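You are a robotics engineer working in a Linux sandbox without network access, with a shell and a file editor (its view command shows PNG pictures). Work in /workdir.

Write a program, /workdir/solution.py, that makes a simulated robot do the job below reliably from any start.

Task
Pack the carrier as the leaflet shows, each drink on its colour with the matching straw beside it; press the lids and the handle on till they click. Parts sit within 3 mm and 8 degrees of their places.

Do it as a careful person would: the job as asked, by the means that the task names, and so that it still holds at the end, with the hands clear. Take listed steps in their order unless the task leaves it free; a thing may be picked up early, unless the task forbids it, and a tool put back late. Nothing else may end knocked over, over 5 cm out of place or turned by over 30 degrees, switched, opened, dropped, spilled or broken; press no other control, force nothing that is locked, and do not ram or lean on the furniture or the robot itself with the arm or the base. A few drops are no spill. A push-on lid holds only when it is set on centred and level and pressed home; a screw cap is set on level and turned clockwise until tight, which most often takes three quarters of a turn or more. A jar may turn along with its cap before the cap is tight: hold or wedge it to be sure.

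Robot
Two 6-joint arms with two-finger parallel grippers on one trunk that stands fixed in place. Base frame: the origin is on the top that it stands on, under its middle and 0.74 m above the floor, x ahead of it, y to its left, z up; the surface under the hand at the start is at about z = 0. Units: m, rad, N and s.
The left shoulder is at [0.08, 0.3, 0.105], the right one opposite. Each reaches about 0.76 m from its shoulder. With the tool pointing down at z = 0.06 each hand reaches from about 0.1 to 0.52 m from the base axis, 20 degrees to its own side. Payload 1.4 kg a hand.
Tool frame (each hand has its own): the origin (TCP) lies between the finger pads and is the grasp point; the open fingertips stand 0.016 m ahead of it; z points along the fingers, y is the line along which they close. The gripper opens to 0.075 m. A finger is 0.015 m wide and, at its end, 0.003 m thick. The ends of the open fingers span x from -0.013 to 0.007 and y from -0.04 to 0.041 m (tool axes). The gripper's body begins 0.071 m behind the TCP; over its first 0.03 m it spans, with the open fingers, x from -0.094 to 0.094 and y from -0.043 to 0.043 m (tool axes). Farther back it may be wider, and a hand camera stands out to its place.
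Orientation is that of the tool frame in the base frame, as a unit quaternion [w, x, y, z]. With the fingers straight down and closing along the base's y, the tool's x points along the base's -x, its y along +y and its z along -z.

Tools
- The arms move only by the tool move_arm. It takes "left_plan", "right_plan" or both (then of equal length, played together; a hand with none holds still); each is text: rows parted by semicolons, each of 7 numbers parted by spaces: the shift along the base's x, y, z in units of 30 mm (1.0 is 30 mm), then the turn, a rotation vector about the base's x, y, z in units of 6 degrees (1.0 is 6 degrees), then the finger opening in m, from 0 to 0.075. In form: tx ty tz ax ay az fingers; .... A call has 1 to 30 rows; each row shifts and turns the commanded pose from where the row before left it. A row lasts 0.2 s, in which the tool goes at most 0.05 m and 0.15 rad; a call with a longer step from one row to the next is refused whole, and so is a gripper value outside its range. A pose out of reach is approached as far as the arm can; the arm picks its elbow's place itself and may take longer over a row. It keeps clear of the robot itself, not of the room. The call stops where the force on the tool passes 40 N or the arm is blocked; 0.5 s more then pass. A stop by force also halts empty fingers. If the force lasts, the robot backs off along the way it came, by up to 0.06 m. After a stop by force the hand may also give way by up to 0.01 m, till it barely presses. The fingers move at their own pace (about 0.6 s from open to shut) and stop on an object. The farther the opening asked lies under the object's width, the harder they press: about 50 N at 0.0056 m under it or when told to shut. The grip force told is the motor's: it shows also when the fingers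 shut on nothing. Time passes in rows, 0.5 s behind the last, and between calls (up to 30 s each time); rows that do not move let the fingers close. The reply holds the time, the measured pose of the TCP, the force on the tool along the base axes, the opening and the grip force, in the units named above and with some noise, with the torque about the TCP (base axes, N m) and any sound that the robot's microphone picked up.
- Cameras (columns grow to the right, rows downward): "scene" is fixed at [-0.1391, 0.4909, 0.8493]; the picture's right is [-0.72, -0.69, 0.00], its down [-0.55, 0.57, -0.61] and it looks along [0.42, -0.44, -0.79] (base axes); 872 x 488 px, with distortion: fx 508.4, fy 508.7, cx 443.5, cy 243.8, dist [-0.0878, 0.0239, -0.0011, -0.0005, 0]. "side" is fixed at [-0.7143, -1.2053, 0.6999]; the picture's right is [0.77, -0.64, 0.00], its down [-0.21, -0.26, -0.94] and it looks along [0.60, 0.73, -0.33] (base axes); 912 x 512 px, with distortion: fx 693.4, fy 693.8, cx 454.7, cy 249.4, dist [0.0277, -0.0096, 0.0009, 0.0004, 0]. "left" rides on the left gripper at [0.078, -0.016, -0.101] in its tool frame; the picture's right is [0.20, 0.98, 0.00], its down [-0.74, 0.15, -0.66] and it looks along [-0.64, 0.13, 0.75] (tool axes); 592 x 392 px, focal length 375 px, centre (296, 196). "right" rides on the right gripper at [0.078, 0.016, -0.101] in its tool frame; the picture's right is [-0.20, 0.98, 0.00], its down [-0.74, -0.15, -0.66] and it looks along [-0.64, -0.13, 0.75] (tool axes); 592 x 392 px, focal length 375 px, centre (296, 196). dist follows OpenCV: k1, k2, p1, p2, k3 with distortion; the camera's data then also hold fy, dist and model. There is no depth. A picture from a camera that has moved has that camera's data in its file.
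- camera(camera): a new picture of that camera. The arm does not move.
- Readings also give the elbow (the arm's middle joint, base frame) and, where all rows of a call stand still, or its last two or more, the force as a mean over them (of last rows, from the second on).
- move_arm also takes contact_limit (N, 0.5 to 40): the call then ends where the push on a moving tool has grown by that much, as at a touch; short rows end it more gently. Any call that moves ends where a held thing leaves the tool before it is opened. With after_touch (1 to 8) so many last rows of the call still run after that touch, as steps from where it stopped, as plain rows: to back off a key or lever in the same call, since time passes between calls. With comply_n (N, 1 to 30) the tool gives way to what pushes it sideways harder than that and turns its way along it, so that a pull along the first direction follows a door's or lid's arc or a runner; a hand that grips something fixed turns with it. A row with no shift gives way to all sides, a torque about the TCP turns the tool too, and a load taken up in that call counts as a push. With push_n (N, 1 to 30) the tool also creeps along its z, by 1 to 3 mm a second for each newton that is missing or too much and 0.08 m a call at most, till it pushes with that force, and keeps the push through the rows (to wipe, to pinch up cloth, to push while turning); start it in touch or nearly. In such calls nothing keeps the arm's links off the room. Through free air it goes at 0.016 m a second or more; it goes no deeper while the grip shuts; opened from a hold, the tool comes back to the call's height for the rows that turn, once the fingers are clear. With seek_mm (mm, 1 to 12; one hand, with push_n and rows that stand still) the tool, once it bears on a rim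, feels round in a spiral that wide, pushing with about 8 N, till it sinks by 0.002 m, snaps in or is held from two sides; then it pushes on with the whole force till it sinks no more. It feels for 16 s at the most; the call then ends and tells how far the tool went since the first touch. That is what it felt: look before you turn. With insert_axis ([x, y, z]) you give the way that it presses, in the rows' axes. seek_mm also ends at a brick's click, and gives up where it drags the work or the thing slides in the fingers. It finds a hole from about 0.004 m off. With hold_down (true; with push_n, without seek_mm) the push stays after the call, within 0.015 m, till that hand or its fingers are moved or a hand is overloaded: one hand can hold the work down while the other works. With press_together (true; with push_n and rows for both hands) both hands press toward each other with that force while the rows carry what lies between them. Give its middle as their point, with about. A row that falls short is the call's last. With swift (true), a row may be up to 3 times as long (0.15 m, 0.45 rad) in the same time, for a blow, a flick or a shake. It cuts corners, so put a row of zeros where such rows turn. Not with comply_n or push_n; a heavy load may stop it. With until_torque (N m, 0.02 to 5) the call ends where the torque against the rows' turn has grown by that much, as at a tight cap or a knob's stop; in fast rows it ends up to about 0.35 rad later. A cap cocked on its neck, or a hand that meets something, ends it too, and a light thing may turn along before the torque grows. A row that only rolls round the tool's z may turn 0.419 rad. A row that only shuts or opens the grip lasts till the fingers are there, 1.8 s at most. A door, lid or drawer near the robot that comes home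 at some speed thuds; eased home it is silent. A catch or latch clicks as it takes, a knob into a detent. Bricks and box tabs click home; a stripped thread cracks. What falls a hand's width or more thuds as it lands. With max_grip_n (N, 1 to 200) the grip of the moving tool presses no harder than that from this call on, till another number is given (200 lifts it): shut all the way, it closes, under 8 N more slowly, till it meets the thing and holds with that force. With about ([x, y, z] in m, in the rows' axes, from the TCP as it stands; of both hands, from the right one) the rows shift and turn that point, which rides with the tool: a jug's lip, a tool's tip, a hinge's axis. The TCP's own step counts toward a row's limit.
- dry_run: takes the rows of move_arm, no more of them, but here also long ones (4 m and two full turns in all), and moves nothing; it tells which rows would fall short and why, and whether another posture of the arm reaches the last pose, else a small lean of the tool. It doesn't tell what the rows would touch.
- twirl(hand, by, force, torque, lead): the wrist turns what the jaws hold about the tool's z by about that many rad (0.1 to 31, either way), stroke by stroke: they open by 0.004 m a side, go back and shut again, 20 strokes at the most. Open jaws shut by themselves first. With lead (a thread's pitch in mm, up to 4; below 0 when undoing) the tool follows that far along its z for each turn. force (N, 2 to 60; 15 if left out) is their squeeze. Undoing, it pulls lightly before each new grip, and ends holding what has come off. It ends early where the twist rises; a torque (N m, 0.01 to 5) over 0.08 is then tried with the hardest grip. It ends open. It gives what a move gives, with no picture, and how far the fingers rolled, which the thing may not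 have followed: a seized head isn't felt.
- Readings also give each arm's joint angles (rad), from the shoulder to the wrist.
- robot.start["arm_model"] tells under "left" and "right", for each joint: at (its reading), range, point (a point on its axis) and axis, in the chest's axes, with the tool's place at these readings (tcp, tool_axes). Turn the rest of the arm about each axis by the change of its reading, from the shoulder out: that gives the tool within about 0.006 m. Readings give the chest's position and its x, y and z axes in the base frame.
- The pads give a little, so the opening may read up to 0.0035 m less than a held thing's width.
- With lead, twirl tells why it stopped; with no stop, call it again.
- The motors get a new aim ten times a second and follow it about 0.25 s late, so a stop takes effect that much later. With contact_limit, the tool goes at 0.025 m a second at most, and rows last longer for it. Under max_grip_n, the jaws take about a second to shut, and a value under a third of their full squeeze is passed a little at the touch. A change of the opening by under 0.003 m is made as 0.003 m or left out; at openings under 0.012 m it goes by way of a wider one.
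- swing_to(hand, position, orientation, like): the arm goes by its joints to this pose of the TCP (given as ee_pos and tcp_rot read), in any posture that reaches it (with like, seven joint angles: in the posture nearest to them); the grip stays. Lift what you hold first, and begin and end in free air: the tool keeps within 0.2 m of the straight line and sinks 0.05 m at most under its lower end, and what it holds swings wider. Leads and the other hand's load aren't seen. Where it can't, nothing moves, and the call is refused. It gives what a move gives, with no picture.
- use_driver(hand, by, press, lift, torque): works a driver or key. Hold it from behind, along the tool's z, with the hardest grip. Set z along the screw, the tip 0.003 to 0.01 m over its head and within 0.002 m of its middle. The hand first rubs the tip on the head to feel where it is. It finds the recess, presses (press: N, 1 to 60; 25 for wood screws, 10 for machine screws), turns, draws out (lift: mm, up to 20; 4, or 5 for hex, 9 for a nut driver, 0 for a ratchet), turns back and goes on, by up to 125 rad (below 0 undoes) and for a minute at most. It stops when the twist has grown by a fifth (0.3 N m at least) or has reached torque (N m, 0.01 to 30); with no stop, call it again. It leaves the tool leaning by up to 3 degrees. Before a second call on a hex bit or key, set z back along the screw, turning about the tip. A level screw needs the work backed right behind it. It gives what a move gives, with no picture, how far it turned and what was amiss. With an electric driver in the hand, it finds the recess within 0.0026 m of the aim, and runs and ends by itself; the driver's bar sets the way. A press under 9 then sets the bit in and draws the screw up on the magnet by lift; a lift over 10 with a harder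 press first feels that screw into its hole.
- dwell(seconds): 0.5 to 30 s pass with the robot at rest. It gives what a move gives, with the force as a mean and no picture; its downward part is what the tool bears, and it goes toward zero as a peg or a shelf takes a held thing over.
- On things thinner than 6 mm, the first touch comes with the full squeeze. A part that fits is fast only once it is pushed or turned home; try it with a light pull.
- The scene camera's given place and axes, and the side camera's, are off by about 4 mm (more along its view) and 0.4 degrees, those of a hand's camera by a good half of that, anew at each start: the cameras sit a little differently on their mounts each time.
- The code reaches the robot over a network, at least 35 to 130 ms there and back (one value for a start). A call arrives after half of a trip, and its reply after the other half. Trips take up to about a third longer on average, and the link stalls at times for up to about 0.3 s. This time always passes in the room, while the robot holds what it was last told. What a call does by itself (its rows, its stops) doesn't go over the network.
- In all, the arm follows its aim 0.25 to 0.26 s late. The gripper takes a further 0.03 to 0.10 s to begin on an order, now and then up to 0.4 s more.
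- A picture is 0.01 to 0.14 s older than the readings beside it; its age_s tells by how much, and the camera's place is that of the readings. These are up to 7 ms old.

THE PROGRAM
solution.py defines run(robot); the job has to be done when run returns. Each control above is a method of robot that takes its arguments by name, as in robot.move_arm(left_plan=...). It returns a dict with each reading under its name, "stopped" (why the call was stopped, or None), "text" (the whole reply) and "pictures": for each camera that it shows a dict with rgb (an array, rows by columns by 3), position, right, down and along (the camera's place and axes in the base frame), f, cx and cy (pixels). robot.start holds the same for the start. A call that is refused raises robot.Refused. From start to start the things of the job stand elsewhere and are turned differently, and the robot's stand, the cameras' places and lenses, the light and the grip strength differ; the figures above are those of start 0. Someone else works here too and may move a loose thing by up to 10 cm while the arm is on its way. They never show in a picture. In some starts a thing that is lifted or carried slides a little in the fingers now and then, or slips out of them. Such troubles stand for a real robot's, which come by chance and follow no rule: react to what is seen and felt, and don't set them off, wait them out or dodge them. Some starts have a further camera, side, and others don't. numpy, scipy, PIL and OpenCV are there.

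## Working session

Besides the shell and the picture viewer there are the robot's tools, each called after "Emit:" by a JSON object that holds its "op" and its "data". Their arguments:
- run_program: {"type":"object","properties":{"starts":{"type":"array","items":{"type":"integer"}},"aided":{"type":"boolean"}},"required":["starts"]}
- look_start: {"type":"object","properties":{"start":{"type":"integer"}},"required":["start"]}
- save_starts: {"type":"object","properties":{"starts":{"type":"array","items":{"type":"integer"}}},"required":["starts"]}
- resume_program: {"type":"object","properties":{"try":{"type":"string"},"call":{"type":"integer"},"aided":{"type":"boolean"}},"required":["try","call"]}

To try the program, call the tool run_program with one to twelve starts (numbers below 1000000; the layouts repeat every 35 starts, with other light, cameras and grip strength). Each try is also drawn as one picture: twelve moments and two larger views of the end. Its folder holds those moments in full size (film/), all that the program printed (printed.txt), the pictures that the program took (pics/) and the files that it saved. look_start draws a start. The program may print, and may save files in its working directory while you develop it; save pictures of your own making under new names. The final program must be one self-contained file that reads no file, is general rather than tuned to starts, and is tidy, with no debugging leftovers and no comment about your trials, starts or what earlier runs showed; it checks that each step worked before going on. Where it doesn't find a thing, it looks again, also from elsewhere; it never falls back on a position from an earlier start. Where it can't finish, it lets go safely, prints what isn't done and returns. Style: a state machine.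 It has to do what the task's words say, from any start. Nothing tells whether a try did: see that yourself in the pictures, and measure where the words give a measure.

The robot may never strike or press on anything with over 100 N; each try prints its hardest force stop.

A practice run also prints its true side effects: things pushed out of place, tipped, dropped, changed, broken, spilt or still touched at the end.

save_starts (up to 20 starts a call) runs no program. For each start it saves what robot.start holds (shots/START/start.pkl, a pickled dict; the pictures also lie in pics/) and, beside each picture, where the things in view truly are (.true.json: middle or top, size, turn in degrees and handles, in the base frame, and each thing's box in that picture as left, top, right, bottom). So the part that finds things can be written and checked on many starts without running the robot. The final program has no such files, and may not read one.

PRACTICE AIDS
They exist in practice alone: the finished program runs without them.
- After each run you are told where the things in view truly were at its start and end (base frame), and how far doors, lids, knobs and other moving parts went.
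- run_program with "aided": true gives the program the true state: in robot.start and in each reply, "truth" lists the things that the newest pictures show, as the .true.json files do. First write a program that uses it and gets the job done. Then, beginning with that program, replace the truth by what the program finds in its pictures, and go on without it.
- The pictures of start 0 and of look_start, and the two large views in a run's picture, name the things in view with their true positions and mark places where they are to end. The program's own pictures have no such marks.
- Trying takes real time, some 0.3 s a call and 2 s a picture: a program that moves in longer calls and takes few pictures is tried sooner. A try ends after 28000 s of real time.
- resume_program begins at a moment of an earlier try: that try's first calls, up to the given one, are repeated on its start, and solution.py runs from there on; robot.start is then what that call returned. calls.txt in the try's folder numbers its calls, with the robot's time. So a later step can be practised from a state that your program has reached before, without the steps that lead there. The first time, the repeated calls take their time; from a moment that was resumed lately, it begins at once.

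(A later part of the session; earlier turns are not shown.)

```bash
cd /workdir && grep -n "isn't over" -B 22 -A 30 runs/041_start183/log.txt | cut -c1-260
```

```text
973-     blue drink n 62 sup 0.95 nis 1 [-0.1 -0.3  0.2] [ 0.  0. -0.]
974-     lid 1 n 45 sup 0.87 nis 1 [ 0.2 -0.  -0.2] [ 0.  -0.1 -0. ]
975-     lid 2 n 72 sup 0.82 nis 0 [-0.  -0.1 -0.2] [ 0.   0.1 -0. ]
976-     lid 3 n 135 sup 0.85 nis 1 [0.1 0.1 0.1] [-0.  -0.1  0. ]
977-     lid 4 n 124 sup 0.89 nis 0 [ 0.1 -0.1  0.2] [ 0. -0. -0.]
978-     ice pack n 48 sup 1.00 nis 0 [ 0.  -0.1 -0.1] [-0.1 -0.  -0.1]
979-     green straw n 29 sup 1.00 nis 3 [-20.8   0.8   0.5] [ 0.3  7.7 -0. ]
980-  SHIFT green straw held [-20.4   0.5   3.1] [0.2 7.7 0.1]
981-     blue straw n 69 sup 1.00 nis 1 [-0.2 -0.   0.3] [ 0.   0.2 -0. ]
982-     pink straw n 50 sup 1.00 nis 2 [ 0.2 -0.4 -0.4] [0.1 0.4 0. ]
983-     handle n 88 sup 1.00 nis 3 [0.  0.5 0.4] [ 0.  -0.  -0.1]
984-  look 115 left 0.6s part green straw seen 1 true [ 410. -115.  126.] tilt 8 yaw -62.0 err-vs-host [-0.3 -2.4 -3. ] | off [  8.  -16.   40.5] tilt 7.5 doubt [2.9 3.5 3.7] missing [] unknown 0
985-  settle 12 steps [17.3  7.9 -0.2] [ 4.  -7.7 -0.7] -> [-1.3 -1.4 -4.1] [ 2.3 -4.2 -0.9] 4.3
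986-WITHDRAW call 424 t 651 green straw right lean 22 grip (0, 0, 135)  op 11.1
987-   send 3 tcp [ 433.5 -107.3  193.5] lag [ -0.7  16.9 -12.8   6.5   5.4  -3.8] F [-7.2 -4.  -5.1] op 11.1
988-ALIGN call 425 t 652 green straw right lean 22 grip (0, 0, 135)  op 11.1
989-     carrier n 22 sup 1.00 nis 2 [ 0.1 -0.3 -0.1] [-0.  -0.   0.1]
990-     lid 2 n 76 sup 0.88 nis 2 [0.3 0.4 0.2] [ 0. -0.  0.]
991-     lid 4 n 48 sup 0.83 nis 2 [-0.4 -0.3  0. ] [-0.1  0.  -0. ]
992-     green straw n 71 sup 0.99 nis 4 [23.6 -0.9  2.6] [ -0.5 -10.6   0.2]
993-  SHIFT green straw held [23.1 -0.7  2.1] [ -0.4 -10.2  -0.3]
994-  look 116 right 0.4s part green straw seen 1 true [ 425. -108.  136.] tilt 4 yaw -62.0 err-vs-host [ 7.4  2.9 -2.8] | off [-14.1  22.5  50.5] tilt 6.7 doubt [3.7 1.  1.9] missing [] unknown 0
995:SETBACK the part isn't over its seat
996-RECOVER call 426 t 652 green straw right lean 22 grip (0, 0, 135)  op 11.1
997-SURVEY call 428 t 655 green straw right lean 22 grip (0, 0, 135)  op 11.1
998-CHOOSE call 428 t 655 green straw right lean 22 grip (0, 0, 135)  op 11.1
999-CARRY call 428 t 655 green straw right lean 22 grip (0, 0, 135)  op 11.1
1000-SETBACK no way to the seat
1001-RECOVER call 428 t 655 green straw right lean 22 grip (0, 0, 135)  op 11.1
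1002-SURVEY call 430 t 658 green straw right lean 22 grip (0, 0, 135)  op 11.1
1003-CHOOSE call 430 t 658 green straw right lean 22 grip (0, 0, 135)  op 11.1
1004-CARRY call 430 t 658 green straw right lean 22 grip (0, 0, 135)  op 11.1
1005-SETBACK no way to the seat
1006-RECOVER call 430 t 658 green straw right lean 22 grip (0, 0, 135)  op 11.1
1007-SURVEY call 432 t 661 green straw right lean 22 grip (0, 0, 135)  op 11.1
1008-CHOOSE call 432 t 661 green straw right lean 22 grip (0, 0, 135)  op 11.1
1009-CARRY call 432 t 661 green straw right lean 22 grip (0, 0, 135)  op 11.1
1010-SETBACK no way to the seat
1011-RECOVER call 432 t 661 green straw right lean 22 grip (0, 0, 135) SPOT op 11.1
1012-SURVEY call 434 t 664 green straw right lean 22 grip (0, 0, 135) SPOT op 11.1
1013-CHOOSE call 434 t 664 green straw right lean 22 grip (0, 0, 135) SPOT op 11.1
1014-CARRY call 434 t 664 green straw right lean 22 grip (0, 0, 135) SPOT op 11.1
1015-SETBACK no way to the seat
1016-RECOVER call 434 t 664 green straw right lean 22 grip (0, 0, 135) SPOT op 11.1
1017-SURVEY call 435 t 665 green straw right lean 22 grip (0, 0, 135) SPOT op 11.1
1018-CHOOSE call 435 t 665 green straw right lean 22 grip (0, 0, 135) SPOT op 11.1
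1019-CARRY call 435 t 665 green straw right lean 22 grip (0, 0, 135) SPOT op 11.1
1020-SETBACK no way to the seat
1021-RECOVER call 435 t 665 green straw right lean 22 grip (0, 0, 135) SPOT op 11.1
1022-LET_GO call 436 t 666 green straw right lean 22 grip (0, 0, 135) SPOT op 11.1
1023-   TEXT None ['heard: thud']
1024-RECOVER call 437 t 666 green straw right lean 22 grip (0, 0, 135) SPOT op 32.1
1025-SURVEY call 439 t 668 green straw right lean 22 grip (0, 0, 135) SPOT op 42.0
```

```bash
cd /workdir && cat src/p5_belief.py
```

```text
# ---------------------------------------------------------------- what the robot believes

# For each arm the filter holds five groups of six numbers, given here as (mean, standard deviation).
OFFSET, SAG, WOBBLE, BASE, MOUNT = (np.arange(6) + 6 * k for k in range(5))
ARM_PRIOR = np.hstack([[np.zeros(6), [15, 12, 15, 45, 35, 40]],                  # joint offsets, mrad
                       [[0, 0.7, 0, 5, 8.5, -4], [0, 0.4, 1.2, 2, 2, 3]],        # sag, mrad per N m
                       [np.zeros(6), [0.8, 0.8, 0.8, 1.5, 1.5, 1.5]],            # joint errors that change with posture, mrad
                       [[6, 0, -3, 0, -15, 0], [8, 4, 4, 10, 8, 0]],             # the arm's base, mm and mrad
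                       [np.zeros(6), [1.2, 1.2, 3.2, 4, 4, 4]]]) / 1000          # the camera's mount, mm and mrad
BACKLASH = np.array([-3.5, -0.9, 0, -0.5, -1, -1.3]) / 1000
FLAT_DEPTH = 3 * MM
LINK_RADII = np.array([0.05] * 3 + [0.042] * 7 + [0.036] * 8 + [0.04] * 4)


@dataclass(eq=False)
class Seat:
    """A place for a part: its pose in a host (None for the table), and how far the part goes down into it."""
    host: object
    local: np.ndarray
    depth: float


@dataclass(eq=False)
class Thing:
    """A part. Its pose `local` is given in its parent: the table (None), an arm's tool or another part."""
    name: str
    kind: Kind
    slot: np.ndarray = None
    parent: object = None
    local: np.ndarray = None
    in_stand: bool = False
    seats: list = field(default_factory=list)    # where it may belong
    home: Seat = None                            # where it was first taken from
    sightings: int = 0
    missing: bool = False
    dropped: bool = False
    seen_at: int = -1
    vain_looks: int = 0

    @property
    def found(self):
        return self.sightings >= 2 and not self.missing or isinstance(self.parent, Arm)

    @property
    def solids(self):
        return self.kind.solids + self.kind.stand * self.in_stand


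def link_spheres(q):
    """Centres of the spheres that cover an arm up to its hand."""
    _, axes, places = forward(q)
    root, shoulder, elbow, bend, swivel, _ = np.moveaxis(places, -2, 0)
    stretches = ((root - 0.08 * UP, root, 3), (shoulder, elbow, 7), (elbow, bend, 8), (bend, swivel + 0.04 * axes[..., 4, :], 3), (swivel, swivel, 1))
    return np.concatenate([np.linspace(*stretch, axis=-2) for stretch in stretches], -2)


def hand_bodies(side, opening):
    """The hand's solids with their poses in the tool frame. Its own camera sees the first five."""
    slides = {sign: pose(sign * opening / 2 * Y_AXIS) for sign in FINGERS}
    return ([(solid, slides[sign]) for sign in FINGERS for solid in FINGERS[sign]] + [(solid, np.eye(4)) for solid in PALMS[side]]
            + [(HEELS[sign], slides[sign]) for sign in HEELS])


def table_spread(where, shift_mm, turn_deg):
    """Covariance of a part's twist, from deviations along the table's axes."""
    to_part = adjoint(pose(turn=-twist_of(where)[3:]))
    return to_part @ spread(shift_mm, turn_deg) @ to_part.T


BALL = block((-36,) * 3, (36,) * 3, 35.9)
OPEN_FINGERS = Kind("fingers", [Solid(apply(where, solid.corners) / MM, "grey") for solid, where in hand_bodies("left", OPEN)[:4]])


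class Belief:
    """An iterated Kalman filter over both arms' calibration and all parts' poses."""

    def __init__(self, arms, things):
        self.arms, self.things = arms, things
        self.carrier = next(thing for thing in things if thing.kind is CARRIER)
        self.slots = {arm: np.arange(30) + 30 * k for k, arm in enumerate(arms)}
        for k, thing in enumerate(things):
            thing.slot = np.arange(6) + 30 * len(arms) + 6 * k
        self.state, deviations = np.c_[np.tile(ARM_PRIOR, len(arms)), np.zeros((2, 6 * len(things)))]
        self.covariance = np.diag(deviations ** 2)
        self.last_joints = {arm: arm.q for arm in arms}
        self.carrier_views = dict.fromkeys(arms, 0)
        self.finger_views = dict.fromkeys(arms, 0)
        self.casts = {arm: [] for arm in arms}
        self.empty_stands = []
        self.looks = 0
        self.heed = []      # parts that are checked for small shifts in every picture

    def part(self, arm, group):
        return self.state[self.slots[arm][group]]

    def joint_error(self, arm, q):
        return self.part(arm, OFFSET) + self.part(arm, WOBBLE) + self.part(arm, SAG) * weight_torque(q)

    def joints(self, arm):
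        """The arm's true joint angles."""
        return arm.q + self.joint_error(arm, arm.q) + BACKLASH * np.tanh((arm.aim - arm.q) / 0.004)

    def readings(self, arm, q):
        """What the arm reads at true joint angles."""
        return q - self.joint_error(arm, q - self.joint_error(arm, q))

    def base(self, arm):
        return pose(arm.base) @ step(self.part(arm, BASE))

    def where(self, node):
        """The pose of the table (None), an arm's tool, a seat or a part."""
        if isinstance(node, Seat):
            return self.where(node.host) @ node.local
        if isinstance(node, Arm):
            return self.base(node) @ forward(self.joints(node))[0]
        return np.eye(4) if node is None else self.where(node.parent) @ node.local @ step(self.state[node.slot])

    def camera(self, arm):
        return self.where(arm) @ arm.mount @ step(self.part(arm, MOUNT))

    def rates(self, node):
        """The twist, in the table's frame, that each number of the state gives a node."""
        if isinstance(node, Thing):
            result = self.rates(node.parent)
            result[:, node.slot] = step_rates(self.where(node.parent) @ node.local, self.state[node.slot])
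            return result
        result = np.zeros((6, len(self.state)))
        if node is not None:
            _, axes, places = forward(self.joints(node))
            screws = adjoint(self.base(node)) @ np.c_[np.cross(places, axes), axes].T
            result[:, self.slots[node][:24]] = np.c_[screws, screws * weight_torque(node.q), screws, step_rates(pose(node.base), self.part(node, BASE))]
        return result

    def relative(self, arm, node):
        """A node's pose in an arm's camera, and how the state moves it there."""
        where, camera = self.where(node), self.camera(arm)
        rates = self.rates(node) - self.rates(arm)
        rates[:, self.slots[arm][MOUNT]] -= step_rates(self.where(arm) @ arm.mount, self.part(arm, MOUNT))
        return inverse(camera) @ where, adjoint(inverse(where)) @ rates

    def doubt(self, thing, other):
        """Standard deviations of a part's pose relative to another node, in the part's own frame."""
        rates = adjoint(inverse(self.where(thing))) @ (self.rates(thing) - self.rates(other))
        return np.sqrt(np.diag(rates @ self.covariance @ rates.T).clip(0))

    def put(self, thing, parent, local, covariance):
        thing.parent, thing.local, thing.missing = parent, local, False
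        self.state[thing.slot] = self.covariance[thing.slot] = self.covariance[:, thing.slot] = 0
        self.loosen(thing, covariance)

    def loosen(self, thing, covariance):
        self.covariance[np.ix_(thing.slot, thing.slot)] += covariance

    def take(self, thing, arm, grip):
        """Makes a part ride on a tool whose pads have just centred it and turned it square."""
        local = inverse(self.where(arm)) @ self.where(thing)
        across = unit(local[1, :3] * ([1, 1, 0] if thing.kind.round and not grip.axis[2] else grip.axis ** 2))
        point = apply(local, np.multiply([grip.point], MM))[0]
        local = pose(point * [1, 0, 1]) @ pose(turn=np.cross(local[:3, :3] @ across, Y_AXIS)) @ pose(-point) @ local
        to_part = adjoint(inverse(local))
        self.put(thing, arm, local, to_part @ spread((1.0, 0.4, 1.0), (0.6, 1.2, 0.6)) @ to_part.T)

    def lose(self, thing):
        """Notes that a part has fallen, somewhere under where it was."""
        self.put(thing, None, pose(self.where(thing)[:3, 3] * [1, 1, 0]), spread(30, 0))
        thing.missing = thing.dropped = True

    def leave_stand(self, thing):
        if thing.home is None:
            thing.home = Seat(None, self.where(thing), thing.kind.depth if thing.in_stand else FLAT_DEPTH)
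        self.empty_stands += [(solid, self.where(thing)) for solid in thing.kind.stand * thing.in_stand]
        thing.in_stand = False

    def feel_rim(self, thing, seat):
        """Takes in that a held part which didn't go in bears on its seat's rim, and may have turned in the fingers."""
        to_part = adjoint(inverse(thing.local))
        self.loosen(thing, to_part @ spread(0, (0, 1.0, 0)) @ to_part.T)
        rates = (adjoint(inverse(self.where(thing))) @ (self.rates(thing) - self.rates(seat.host)))[2]
        miss = seat.depth - self.offset(thing, seat)[1]
        if abs(miss) < 3.5 * MM:
            gain = self.covariance @ rates / (rates @ self.covariance @ rates + (0.4 * MM) ** 2)
            self.state += gain * miss
            self.covariance -= np.outer(gain, rates @ self.covariance)

    def give(self, thing, seat):
        """Leaves a part that has been let go in a seat."""
        turn = inverse(self.where(seat)) @ self.where(thing)
        self.put(thing, seat.host, seat.local @ about(UP, np.pi * (turn[0, 0] < 0)), self.seat_play(thing) * (1 if seat.host else 9))

    @staticmethod
    def seat_play(thing):
        return spread((0.7, 0.7, 0.3), (0.4, 0.4, 0 if thing.kind.round else 0.5))

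    def offset(self, thing, seat):
        """How a part lies off a seat: sideways, upward and tilted."""
        here, there = self.where(thing), self.where(seat)
        shift = here[:3, 3] - there[:3, 3]
        return norm(shift[:2]), shift[2], np.arccos(min(1, here[:3, 2] @ there[:3, 2]))

    def lies(self, thing):
        return self.where(thing)[2, 2] < 0.7

    def known(self):
        return [thing for thing in self.things if thing.local is not None]

    def bodies(self, without=(), eye=None):
        """Everything that can hide something, as (solid, pose)."""
        result = list(self.empty_stands)
        for thing in self.known():
            if thing not in without and not (thing.missing and thing.parent is None):
                where = self.where(thing)
                result += [(solid, where) for solid in thing.solids]
        for arm in self.arms:
            if arm not in without:
                tool = self.where(arm)
                result += [(solid, tool @ where) for solid, where in hand_bodies(arm.side, arm.opening)[:5 if arm is eye else None]]
                if arm is not eye:
                    result += [(BALL, where) for where in self.base(arm) @ pose(link_spheres(self.joints(arm)))]
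        return result

    def slacks(self, thing):
        """The ways in which a part may have been shifted unnoticed: a covariance, and the support under which it is tried."""
        if isinstance(thing.parent, Arm):
            to_part, upward = adjoint(inverse(thing.local)), np.r_[self.where(thing)[2, :3], 0, 0, 0]
            sliding, turning = np.outer(upward, upward) * (12 * MM) ** 2, to_part @ spread((3.5, 0.7, 3.5), (1.5, 6, 1.5)) @ to_part.T
            return [(sliding + 0.06 * turning, np.inf), (turning, np.inf), (sliding + 6 * turning, 0.7)]
        if thing.parent is not None:
            slack = spread((2, 2, 4), (4, 4, 0 if thing.kind.round else 3))
            return [(slack, 0.7), (9 * slack, 0.6)]
        tilt = 1.0 if thing.in_stand else 0.0
        turn = 2 if thing.kind is CARRIER else 0 if thing.kind.round and not self.lies(thing) else 6
        slack = table_spread(thing.local, (5, 5, 0), (tilt, tilt, turn))
        return [(slack, np.inf if thing in self.heed else 0.75), (9 * slack, 0.7)]

    def fit(self, view, arm, thing, bodies, slack=0):
        expected, rates = self.relative(arm, thing)
        covariance = rates @ self.covariance @ rates.T + PICTURE_NOISE + slack
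        return match(view, thing.solids, thing.kind.rims, expected, covariance, bodies, rough=thing is not self.carrier)

    def evidence(self, arm, thing, found, slack):
        """The log likelihood of a match, but for a constant, if the part may have shifted by `slack`."""
        expected, rates = self.relative(arm, thing)
        covariance = rates @ self.covariance @ rates.T + slack
        pull = found.pull + found.information @ twist_of(inverse(expected) @ found.where)
        blend = np.eye(6) + found.information @ covariance
        return 0.5 * pull @ covariance @ np.linalg.solve(blend, pull) - 0.5 * np.linalg.slogdet(blend)[1]

    def absorb(self, arm, node, found):
        """Takes a match into the state."""
        start = self.state.copy()
        for _ in range(3):
            expected, rates = self.relative(arm, node)
            pull = found.pull + found.information @ (twist_of(inverse(expected) @ found.where) + rates @ (self.state - start))
            gain = self.covariance @ rates.T @ inverse(np.eye(6) + found.information @ rates @ self.covariance @ rates.T)
            self.state = start + gain @ pull
        self.covariance -= gain @ found.information @ rates @ self.covariance
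        self.covariance = (self.covariance + self.covariance.T) / 2

    def travel(self, arm):
        """Forgets the posture-bound joint errors as far as the arm has moved."""
        keep = np.exp(-np.abs(arm.q - self.last_joints[arm]).max() / 0.5 - 0.03)
        slots = self.slots[arm][WOBBLE]
        self.last_joints[arm] = arm.q
        self.state[slots] *= keep
        self.covariance[slots] *= keep
        self.covariance[:, slots] *= keep
        self.covariance[slots, slots] += (1 - keep ** 2) * ARM_PRIOR[1, WOBBLE] ** 2

    def sight_fingers(self, view, arm):
        expected, rates = self.relative(arm, arm)
        palm = [(PALMS[arm.side][0], expected)]
        found = match(view, OPEN_FINGERS.solids, {}, expected, rates @ self.covariance @ rates.T + PICTURE_NOISE, palm)
        if found and found.support > 0.55:
            self.absorb(arm, arm, found)
            self.finger_views[arm] += 1

    def seen_from(self, arm, without):
        to_camera = inverse(self.camera(arm))
        return [(solid, to_camera @ where) for solid, where in self.bodies(without, arm)]

    def sees(self, arm, view, points):
        """Which points of the table's frame the picture just taken shows well."""
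        points = apply(inverse(self.camera(arm)), points)
        return view.shows(points, 30) & (norm(points, axis=1) < 0.5) & ~hidden(points, self.seen_from(arm, self.things), 8 * MM)

    def covered(self, thing):
        """Whether a part has a lid squarely on it. The lid hides most of it, and would show any shift of it."""
        return any(lid.parent is thing and not lid.missing and self.offset(lid, seat)[0] < 4 * MM and self.offset(lid, seat)[1] < 6 * MM
                   for lid in self.things for seat in lid.seats if seat.host is thing)

    def sight(self, view, arm, thing):
        """Checks a known part against a picture."""
        anchor = apply(inverse(self.camera(arm)) @ self.where(thing), thing.kind.solids[0].skin)
        if not view.shows(anchor, -30).any() or anchor[:, 2].min() > 0.65:
            return
        bodies = self.seen_from(arm, [thing])
        found = unshifted = self.fit(view, arm, thing, bodies)
        if found is None:
            return
        checked, shift = thing.parent is None or thing in self.heed and not self.covered(thing), 0
        for slack, tried_under in self.slacks(thing) * checked:
            shifted = found.support < tried_under and self.fit(view, arm, thing, bodies, slack)
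            if shifted and shifted.merit > 10 and shifted.support > max(0.78, unshifted.support - 0.02 if found is unshifted else found.support + 0.04):
                gain = self.evidence(arm, thing, shifted, slack) - self.evidence(arm, thing, shifted, 0)
                if gain > max(3, 9 - 40 * (shifted.support - unshifted.support)):
                    found, shift = shifted, slack
        self.loosen(thing, shift)
        if found.support > 0.68 if thing.found else convincing(view, thing.kind, found, bodies):
            self.absorb(arm, thing, found)
            self.count_sighting(arm, thing)
        elif checked and found.count > 40 and found.support < (0.75 if not thing.found else 0.45 if thing.parent else 0.55):
            thing.missing = not isinstance(thing.parent, Arm)

    def count_sighting(self, arm, thing):
        thing.sightings, thing.missing, thing.seen_at = thing.sightings + 1, False, self.looks
        self.carrier_views[arm] += thing is self.carrier

    def guesses(self, view, arm, thing, riders):
        """Where a picture suggests that a part is, as (parent, pose in it, covariance before the match, covariance after it)."""
        for seat in thing.seats * (thing.home is not None):
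            if seat.host.found and not any(other.parent is seat.host and seat in other.seats for other in self.things if other is not thing):
                yield seat.host, seat.local, 4 * self.seat_play(thing), 4 * self.seat_play(thing)
        taken = np.zeros(view.size[::-1], np.float32)
        for solid, where in self.seen_from(arm, riders + [self.carrier]):
            corners = apply(where, solid.corners)
            if corners[:, 2].min() > 0.01:
                cv2.fillConvexPoly(taken, cv2.convexHull(np.rint(view.project(corners)).astype(np.int32)), 1.0)
        loose = thing is not self.carrier
        tilt = 10 if thing.dropped else 2.2 if thing.kind.stand else 0.3 * loose
        turn = 6 if thing is self.carrier else 0 if thing.kind.round else 13
        height = (6 if thing.dropped else 2 if thing.sightings else 0.7) * loose
        for guess in likely_poses(view, self.camera(arm), thing.kind, pose(TRAY * MM * UP * loose), taken):
            yield None, guess, spread((14, 14, height), (tilt, tilt, turn)), spread((26, 26, height), (tilt, tilt, 2 * turn))
        if thing.dropped and thing.kind.topples:
            for guess in likely_poses(view, self.camera(arm), thing.kind, pose(TRAY * MM * UP) @ thing.kind.fallen, taken):
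                yield None, guess, table_spread(guess, (14, 14, 4), (4, 4, 8)), table_spread(guess, (26, 26, 6), (6, 6, 16))

    def search(self, view, arm, thing):
        """Looks all over a picture for a part whose place isn't known."""
        riders = [other for other in self.known() if other is thing or self.rides_on(other, thing)]
        bodies = self.seen_from(arm, riders)
        before = thing.parent, thing.local, thing.in_stand, thing.missing, self.state.copy(), self.covariance.copy()
        best, best_merit = None, 9
        for parent, local, narrow, wide in list(self.guesses(view, arm, thing, riders)):
            self.put(thing, parent, local, narrow)
            thing.in_stand = bool(thing.kind.stand) and thing.home is None and not self.lies(thing)
            found = self.fit(view, arm, thing, bodies)
            if found and found.merit > best_merit and convincing(view, thing.kind, found, bodies):
                best, best_merit = (parent, local, wide, found), found.merit
        if best:
            self.put(thing, *best[:3])
            self.absorb(arm, thing, best[3])
            thing.sightings = 0
            self.count_sighting(arm, thing)
        else:
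            thing.parent, thing.local, thing.in_stand, thing.missing, self.state, self.covariance = before

    def rides_on(self, thing, other):
        return isinstance(thing.parent, Thing) and (thing.parent is other or self.rides_on(thing.parent, other))

    def look(self, arm):
        """Takes a picture with an arm's camera and learns all it can from it."""
        view = View(arm.shoot(), self.casts[arm])
        self.looks += 1
        self.travel(arm)
        if arm.opening > OPEN - 0.5 * MM and self.finger_views[arm] < 3:
            self.sight_fingers(view, arm)
        if self.carrier.local is not None:
            self.sight(view, arm, self.carrier)
        if self.carrier.local is None or self.carrier.missing:
            self.search(view, arm, self.carrier)
        if self.carrier_views[arm]:
            for thing in self.known():
                if thing is not self.carrier:
                    self.sight(view, arm, thing)
            for thing in self.things:
                if thing is not self.carrier and (thing.local is None or thing.missing):
                    self.search(view, arm, thing)
        return view
```

```bash
cd /workdir && grep -n "^APPROACH.*green straw" runs/041_start183/log.txt; awk 'NR>=905 && NR<=995' runs/041_start183/log.txt | grep -v "^     \(lid\|.* drink\|bottle\|ice\|handle\|blue\|pink\|yellow\)" | cut -c1-240; ls runs/041_start183/st | sed -n '/^04[0-3]/p' | tr '\n' ' '
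```

```text
908:APPROACH call 368 t 569 green straw right lean 22 grip (0, 0, 135)  op 23.0
  look 105 right 0.1s part pink straw seen 1 true [427. 108.  82.] tilt 0 yaw -47.0 err-vs-host [-0.6 -1.3  1.1] | off [ 0.3 -0.1 -0.1] tilt 0.2 doubt [0.6 0.6 0.3] missing [] unknown 0
SURVEY call 368 t 569 pink straw right lean 45 grip (0, 0, 135)  op 23.0
CHOOSE call 368 t 569 pink straw right lean 45 grip (0, 0, 135)  op 23.0
APPROACH call 368 t 569 green straw right lean 22 grip (0, 0, 135)  op 23.0
     green straw n 67 sup 0.90 nis 3 [ 0.6 -0.6  0.4] [ 0. -0. -0.]
  look 106 right 0.3s part green straw seen 1 true [ 470. -195.   78.] tilt 0 yaw -90.0 err-vs-host [-0.2 -1.   0.3] missing [] unknown 0
     green straw n 88 sup 0.90 nis 1 [-0.1 -0.5 -0. ] [-0.2  0.   0. ]
  look 107 right 0.2s part green straw seen 1 true [ 470. -195.   78.] tilt 0 yaw -90.0 err-vs-host [-0.2 -0.9  0.3] missing [] unknown 0
GRASP call 374 t 579 green straw right lean 22 grip (0, 0, 135)  op 32.1
     green straw n 115 sup 0.88 nis 0 [ 0.  -0.2  0.1] [-0.1  0.  -0. ]
  look 108 right 0.3s part green straw seen 1 true [ 470. -195.   78.] tilt 0 yaw -90.0 err-vs-host [-0.2 -0.9  0.3] missing [] unknown 0
  settle 1 steps [ 0.4 -2.  -0.7] [ 0.3  0.3 -0.2] -> [ 0.4 -0.6 -0.4] [ 0.4  0.2 -0.2] 0.8
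LIFT call 377 t 582 green straw right lean 22 grip (0, 0, 135)  op 11.1
   send 13 tcp [ 475.3 -195.9  191.5] lag [  1.   15.9 -13.2   6.2   6.6  -5.2] F [-6.6 -2.1 -4.4] op 11.1
     green straw n 69 sup 1.00 nis 2 [ 0.  -1.  -0.1] [-0.7  0.  -0. ]
  look 109 right 0.3s part green straw seen 1 true [ 469. -195.  134.] tilt 0 yaw -90.0 err-vs-host [ 0.3 -1.3 -0.5] | off [79.9 55.2 50.3] tilt 0.4 doubt [2.5 0.8 0.8] missing [] unknown 0
CARRY call 379 t 585 green straw right lean 22 grip (0, 0, 135)  op 11.1
ALIGN call 381 t 589 green straw right lean 22 grip (0, 0, 135)  op 11.1
     carrier n 22 sup 1.00 nis 0 [-0.1  0.2  0.1] [ 0.  0. -0.]
     green straw n 70 sup 0.96 nis 4 [20.4 -2.  -1.3] [-0.7 -9.6  0. ]
  SHIFT green straw held [20.5 -1.9 -1. ] [-0.8 -9.5  0.1]
  look 110 right 0.4s part green straw seen 1 true [ 417. -115.  132.] tilt 0 yaw -62.0 err-vs-host [ 7.2  1.7 -1.7] | off [-6.4 17.9 48.1] tilt 9.2 doubt [3.8 1.  1.8] missing [] unknown 0
     carrier n 40 sup 1.00 nis 4 [ 0.4  0.2 -0.3] [-0.  -0.  -0.1]
     green straw n 71 sup 0.99 nis 4 [-0.5 -0.3 -1.7] [-0.1  1.2  0.2]
  look 111 right 0.4s part green straw seen 1 true [ 410. -116.  127.] tilt 8 yaw -62.0 err-vs-host [ 7.1  1.9 -4.5] | off [-0.2  0.1 39.3] tilt 0.4 doubt [2.8 0.8 1.4] missing [] unknown 0
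     carrier n 91 sup 0.90 nis 8 [0.4 1.5 0. ] [ 0.2 -0.  -0.2]
     green straw n 30 sup 1.00 nis 20 [-19.5   2.    0. ] [0.9 8.3 0.1]
  SHIFT green straw held [-17.7   1.8   1. ] [ 0.8  7.4 -0.1]
  look 112 left 0.5s part green straw seen 1 true [ 410. -116.  127.] tilt 8 yaw -62.0 err-vs-host [-0.2 -1.3 -4.1] | off [  7.2 -15.9  40.3] tilt 7.3 doubt [ 1.6  1.1 12.1] missing [] unknown 0
  settle 12 steps [17.1  7.1  0. ] [ 3.5 -7.6 -0.4] -> [-0.7 -0.   1.6] [ 2.2 -5.1 -1.2] 3.9
WITHDRAW call 403 t 620 green straw right lean 22 grip (0, 0, 135)  op 11.1
   send 6 tcp [ 435.1 -108.5  191.8] lag [  2.   18.  -16.8   9.    5.   -7.8] F [-7.7 -4.4 -4.8] op 11.1
ALIGN call 404 t 622 green straw right lean 22 grip (0, 0, 135)  op 11.1
     carrier n 30 sup 1.00 nis 3 [ 0.3  0.4 -0.1] [ 0. -0. -0.]
     green straw n 71 sup 0.99 nis 2 [18.8 -2.   1.3] [-1.  -8.   0.1]
  SHIFT green straw held [17.8 -1.7  1. ] [-0.8 -7.4 -0.2]
  look 113 right 0.3s part green straw seen 1 true [ 424. -110.  134.] tilt 6 yaw -61.0 err-vs-host [ 7.7  2.9 -4.1] | off [-9.8 17.4 46.8] tilt 2.9 doubt [3.8 1.  1.9] missing [] unknown 0
     carrier n 37 sup 1.00 nis 3 [ 0.  -0.3 -0.1] [-0.  -0.   0.1]
     green straw n 69 sup 0.97 nis 2 [-0.4 -0.1 -1.2] [0.  0.9 0.2]
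  look 114 right 0.4s part green straw seen 1 true [ 411. -115.  126.] tilt 8 yaw -62.0 err-vs-host [ 7.9  2.3 -5.3] | off [-1.9  1.7 37.5] tilt 0.2 doubt [2.9 0.8 1.5] missing [] unknown 0
     carrier n 77 sup 0.96 nis 1 [0.1 0.1 0.1] [-0.  -0.1  0. ]
     green straw n 29 sup 1.00 nis 3 [-20.8   0.8   0.5] [ 0.3  7.7 -0. ]
  SHIFT green straw held [-20.4   0.5   3.1] [0.2 7.7 0.1]
  look 115 left 0.6s part green straw seen 1 true [ 410. -115.  126.] tilt 8 yaw -62.0 err-vs-host [-0.3 -2.4 -3. ] | off [  8.  -16.   40.5] tilt 7.5 doubt [2.9 3.5 3.7] missing [] unknown 0
  settle 12 steps [17.3  7.9 -0.2] [ 4.  -7.7 -0.7] -> [-1.3 -1.4 -4.1] [ 2.3 -4.2 -0.9] 4.3
WITHDRAW call 424 t 651 green straw right lean 22 grip (0, 0, 135)  op 11.1
   send 3 tcp [ 433.5 -107.3  193.5] lag [ -0.7  16.9 -12.8   6.5   5.4  -3.8] F [-7.2 -4.  -5.1] op 11.1
ALIGN call 425 t 652 green straw right lean 22 grip (0, 0, 135)  op 11.1
     carrier n 22 sup 1.00 nis 2 [ 0.1 -0.3 -0.1] [-0.  -0.   0.1]
     green straw n 71 sup 0.99 nis 4 [23.6 -0.9  2.6] [ -0.5 -10.6   0.2]
  SHIFT green straw held [23.1 -0.7  2.1] [ -0.4 -10.2  -0.3]
  look 116 right 0.4s part green straw seen 1 true [ 425. -108.  136.] tilt 4 yaw -62.0 err-vs-host [ 7.4  2.9 -2.8] | off [-14.1  22.5  50.5] tilt 6.7 doubt [3.7 1.  1.9] missing [] unknown 0
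SETBACK the part isn't over its seat
0403_WITHDRAW.pkl 0404_ALIGN.pkl 0424_WITHDRAW.pkl 0425_ALIGN.pkl 0426_RECOVER.pkl 0428_CARRY.pkl 0428_CHOOSE.pkl 0428_RECOVER.pkl 0428_SURVEY.pkl 0430_CARRY.pkl 0430_CHOOSE.pkl 0430_RECOVER.pkl 0430_SURVEY.pkl 0432_CARRY.pkl 0432_CHOOSE.pkl 0432_RECOVER.pkl 0432_SURVEY.pkl 0434_CARRY.pkl 0434_CHOOSE.pkl 0434_RECOVER.pkl 0434_SURVEY.pkl 0435_CARRY.pkl 0435_CHOOSE.pkl 0435_RECOVER.pkl 0435_SURVEY.pkl 0436_LET_GO.pkl 0437_RECOVER.pkl 0439_SURVEY.pkl 
```

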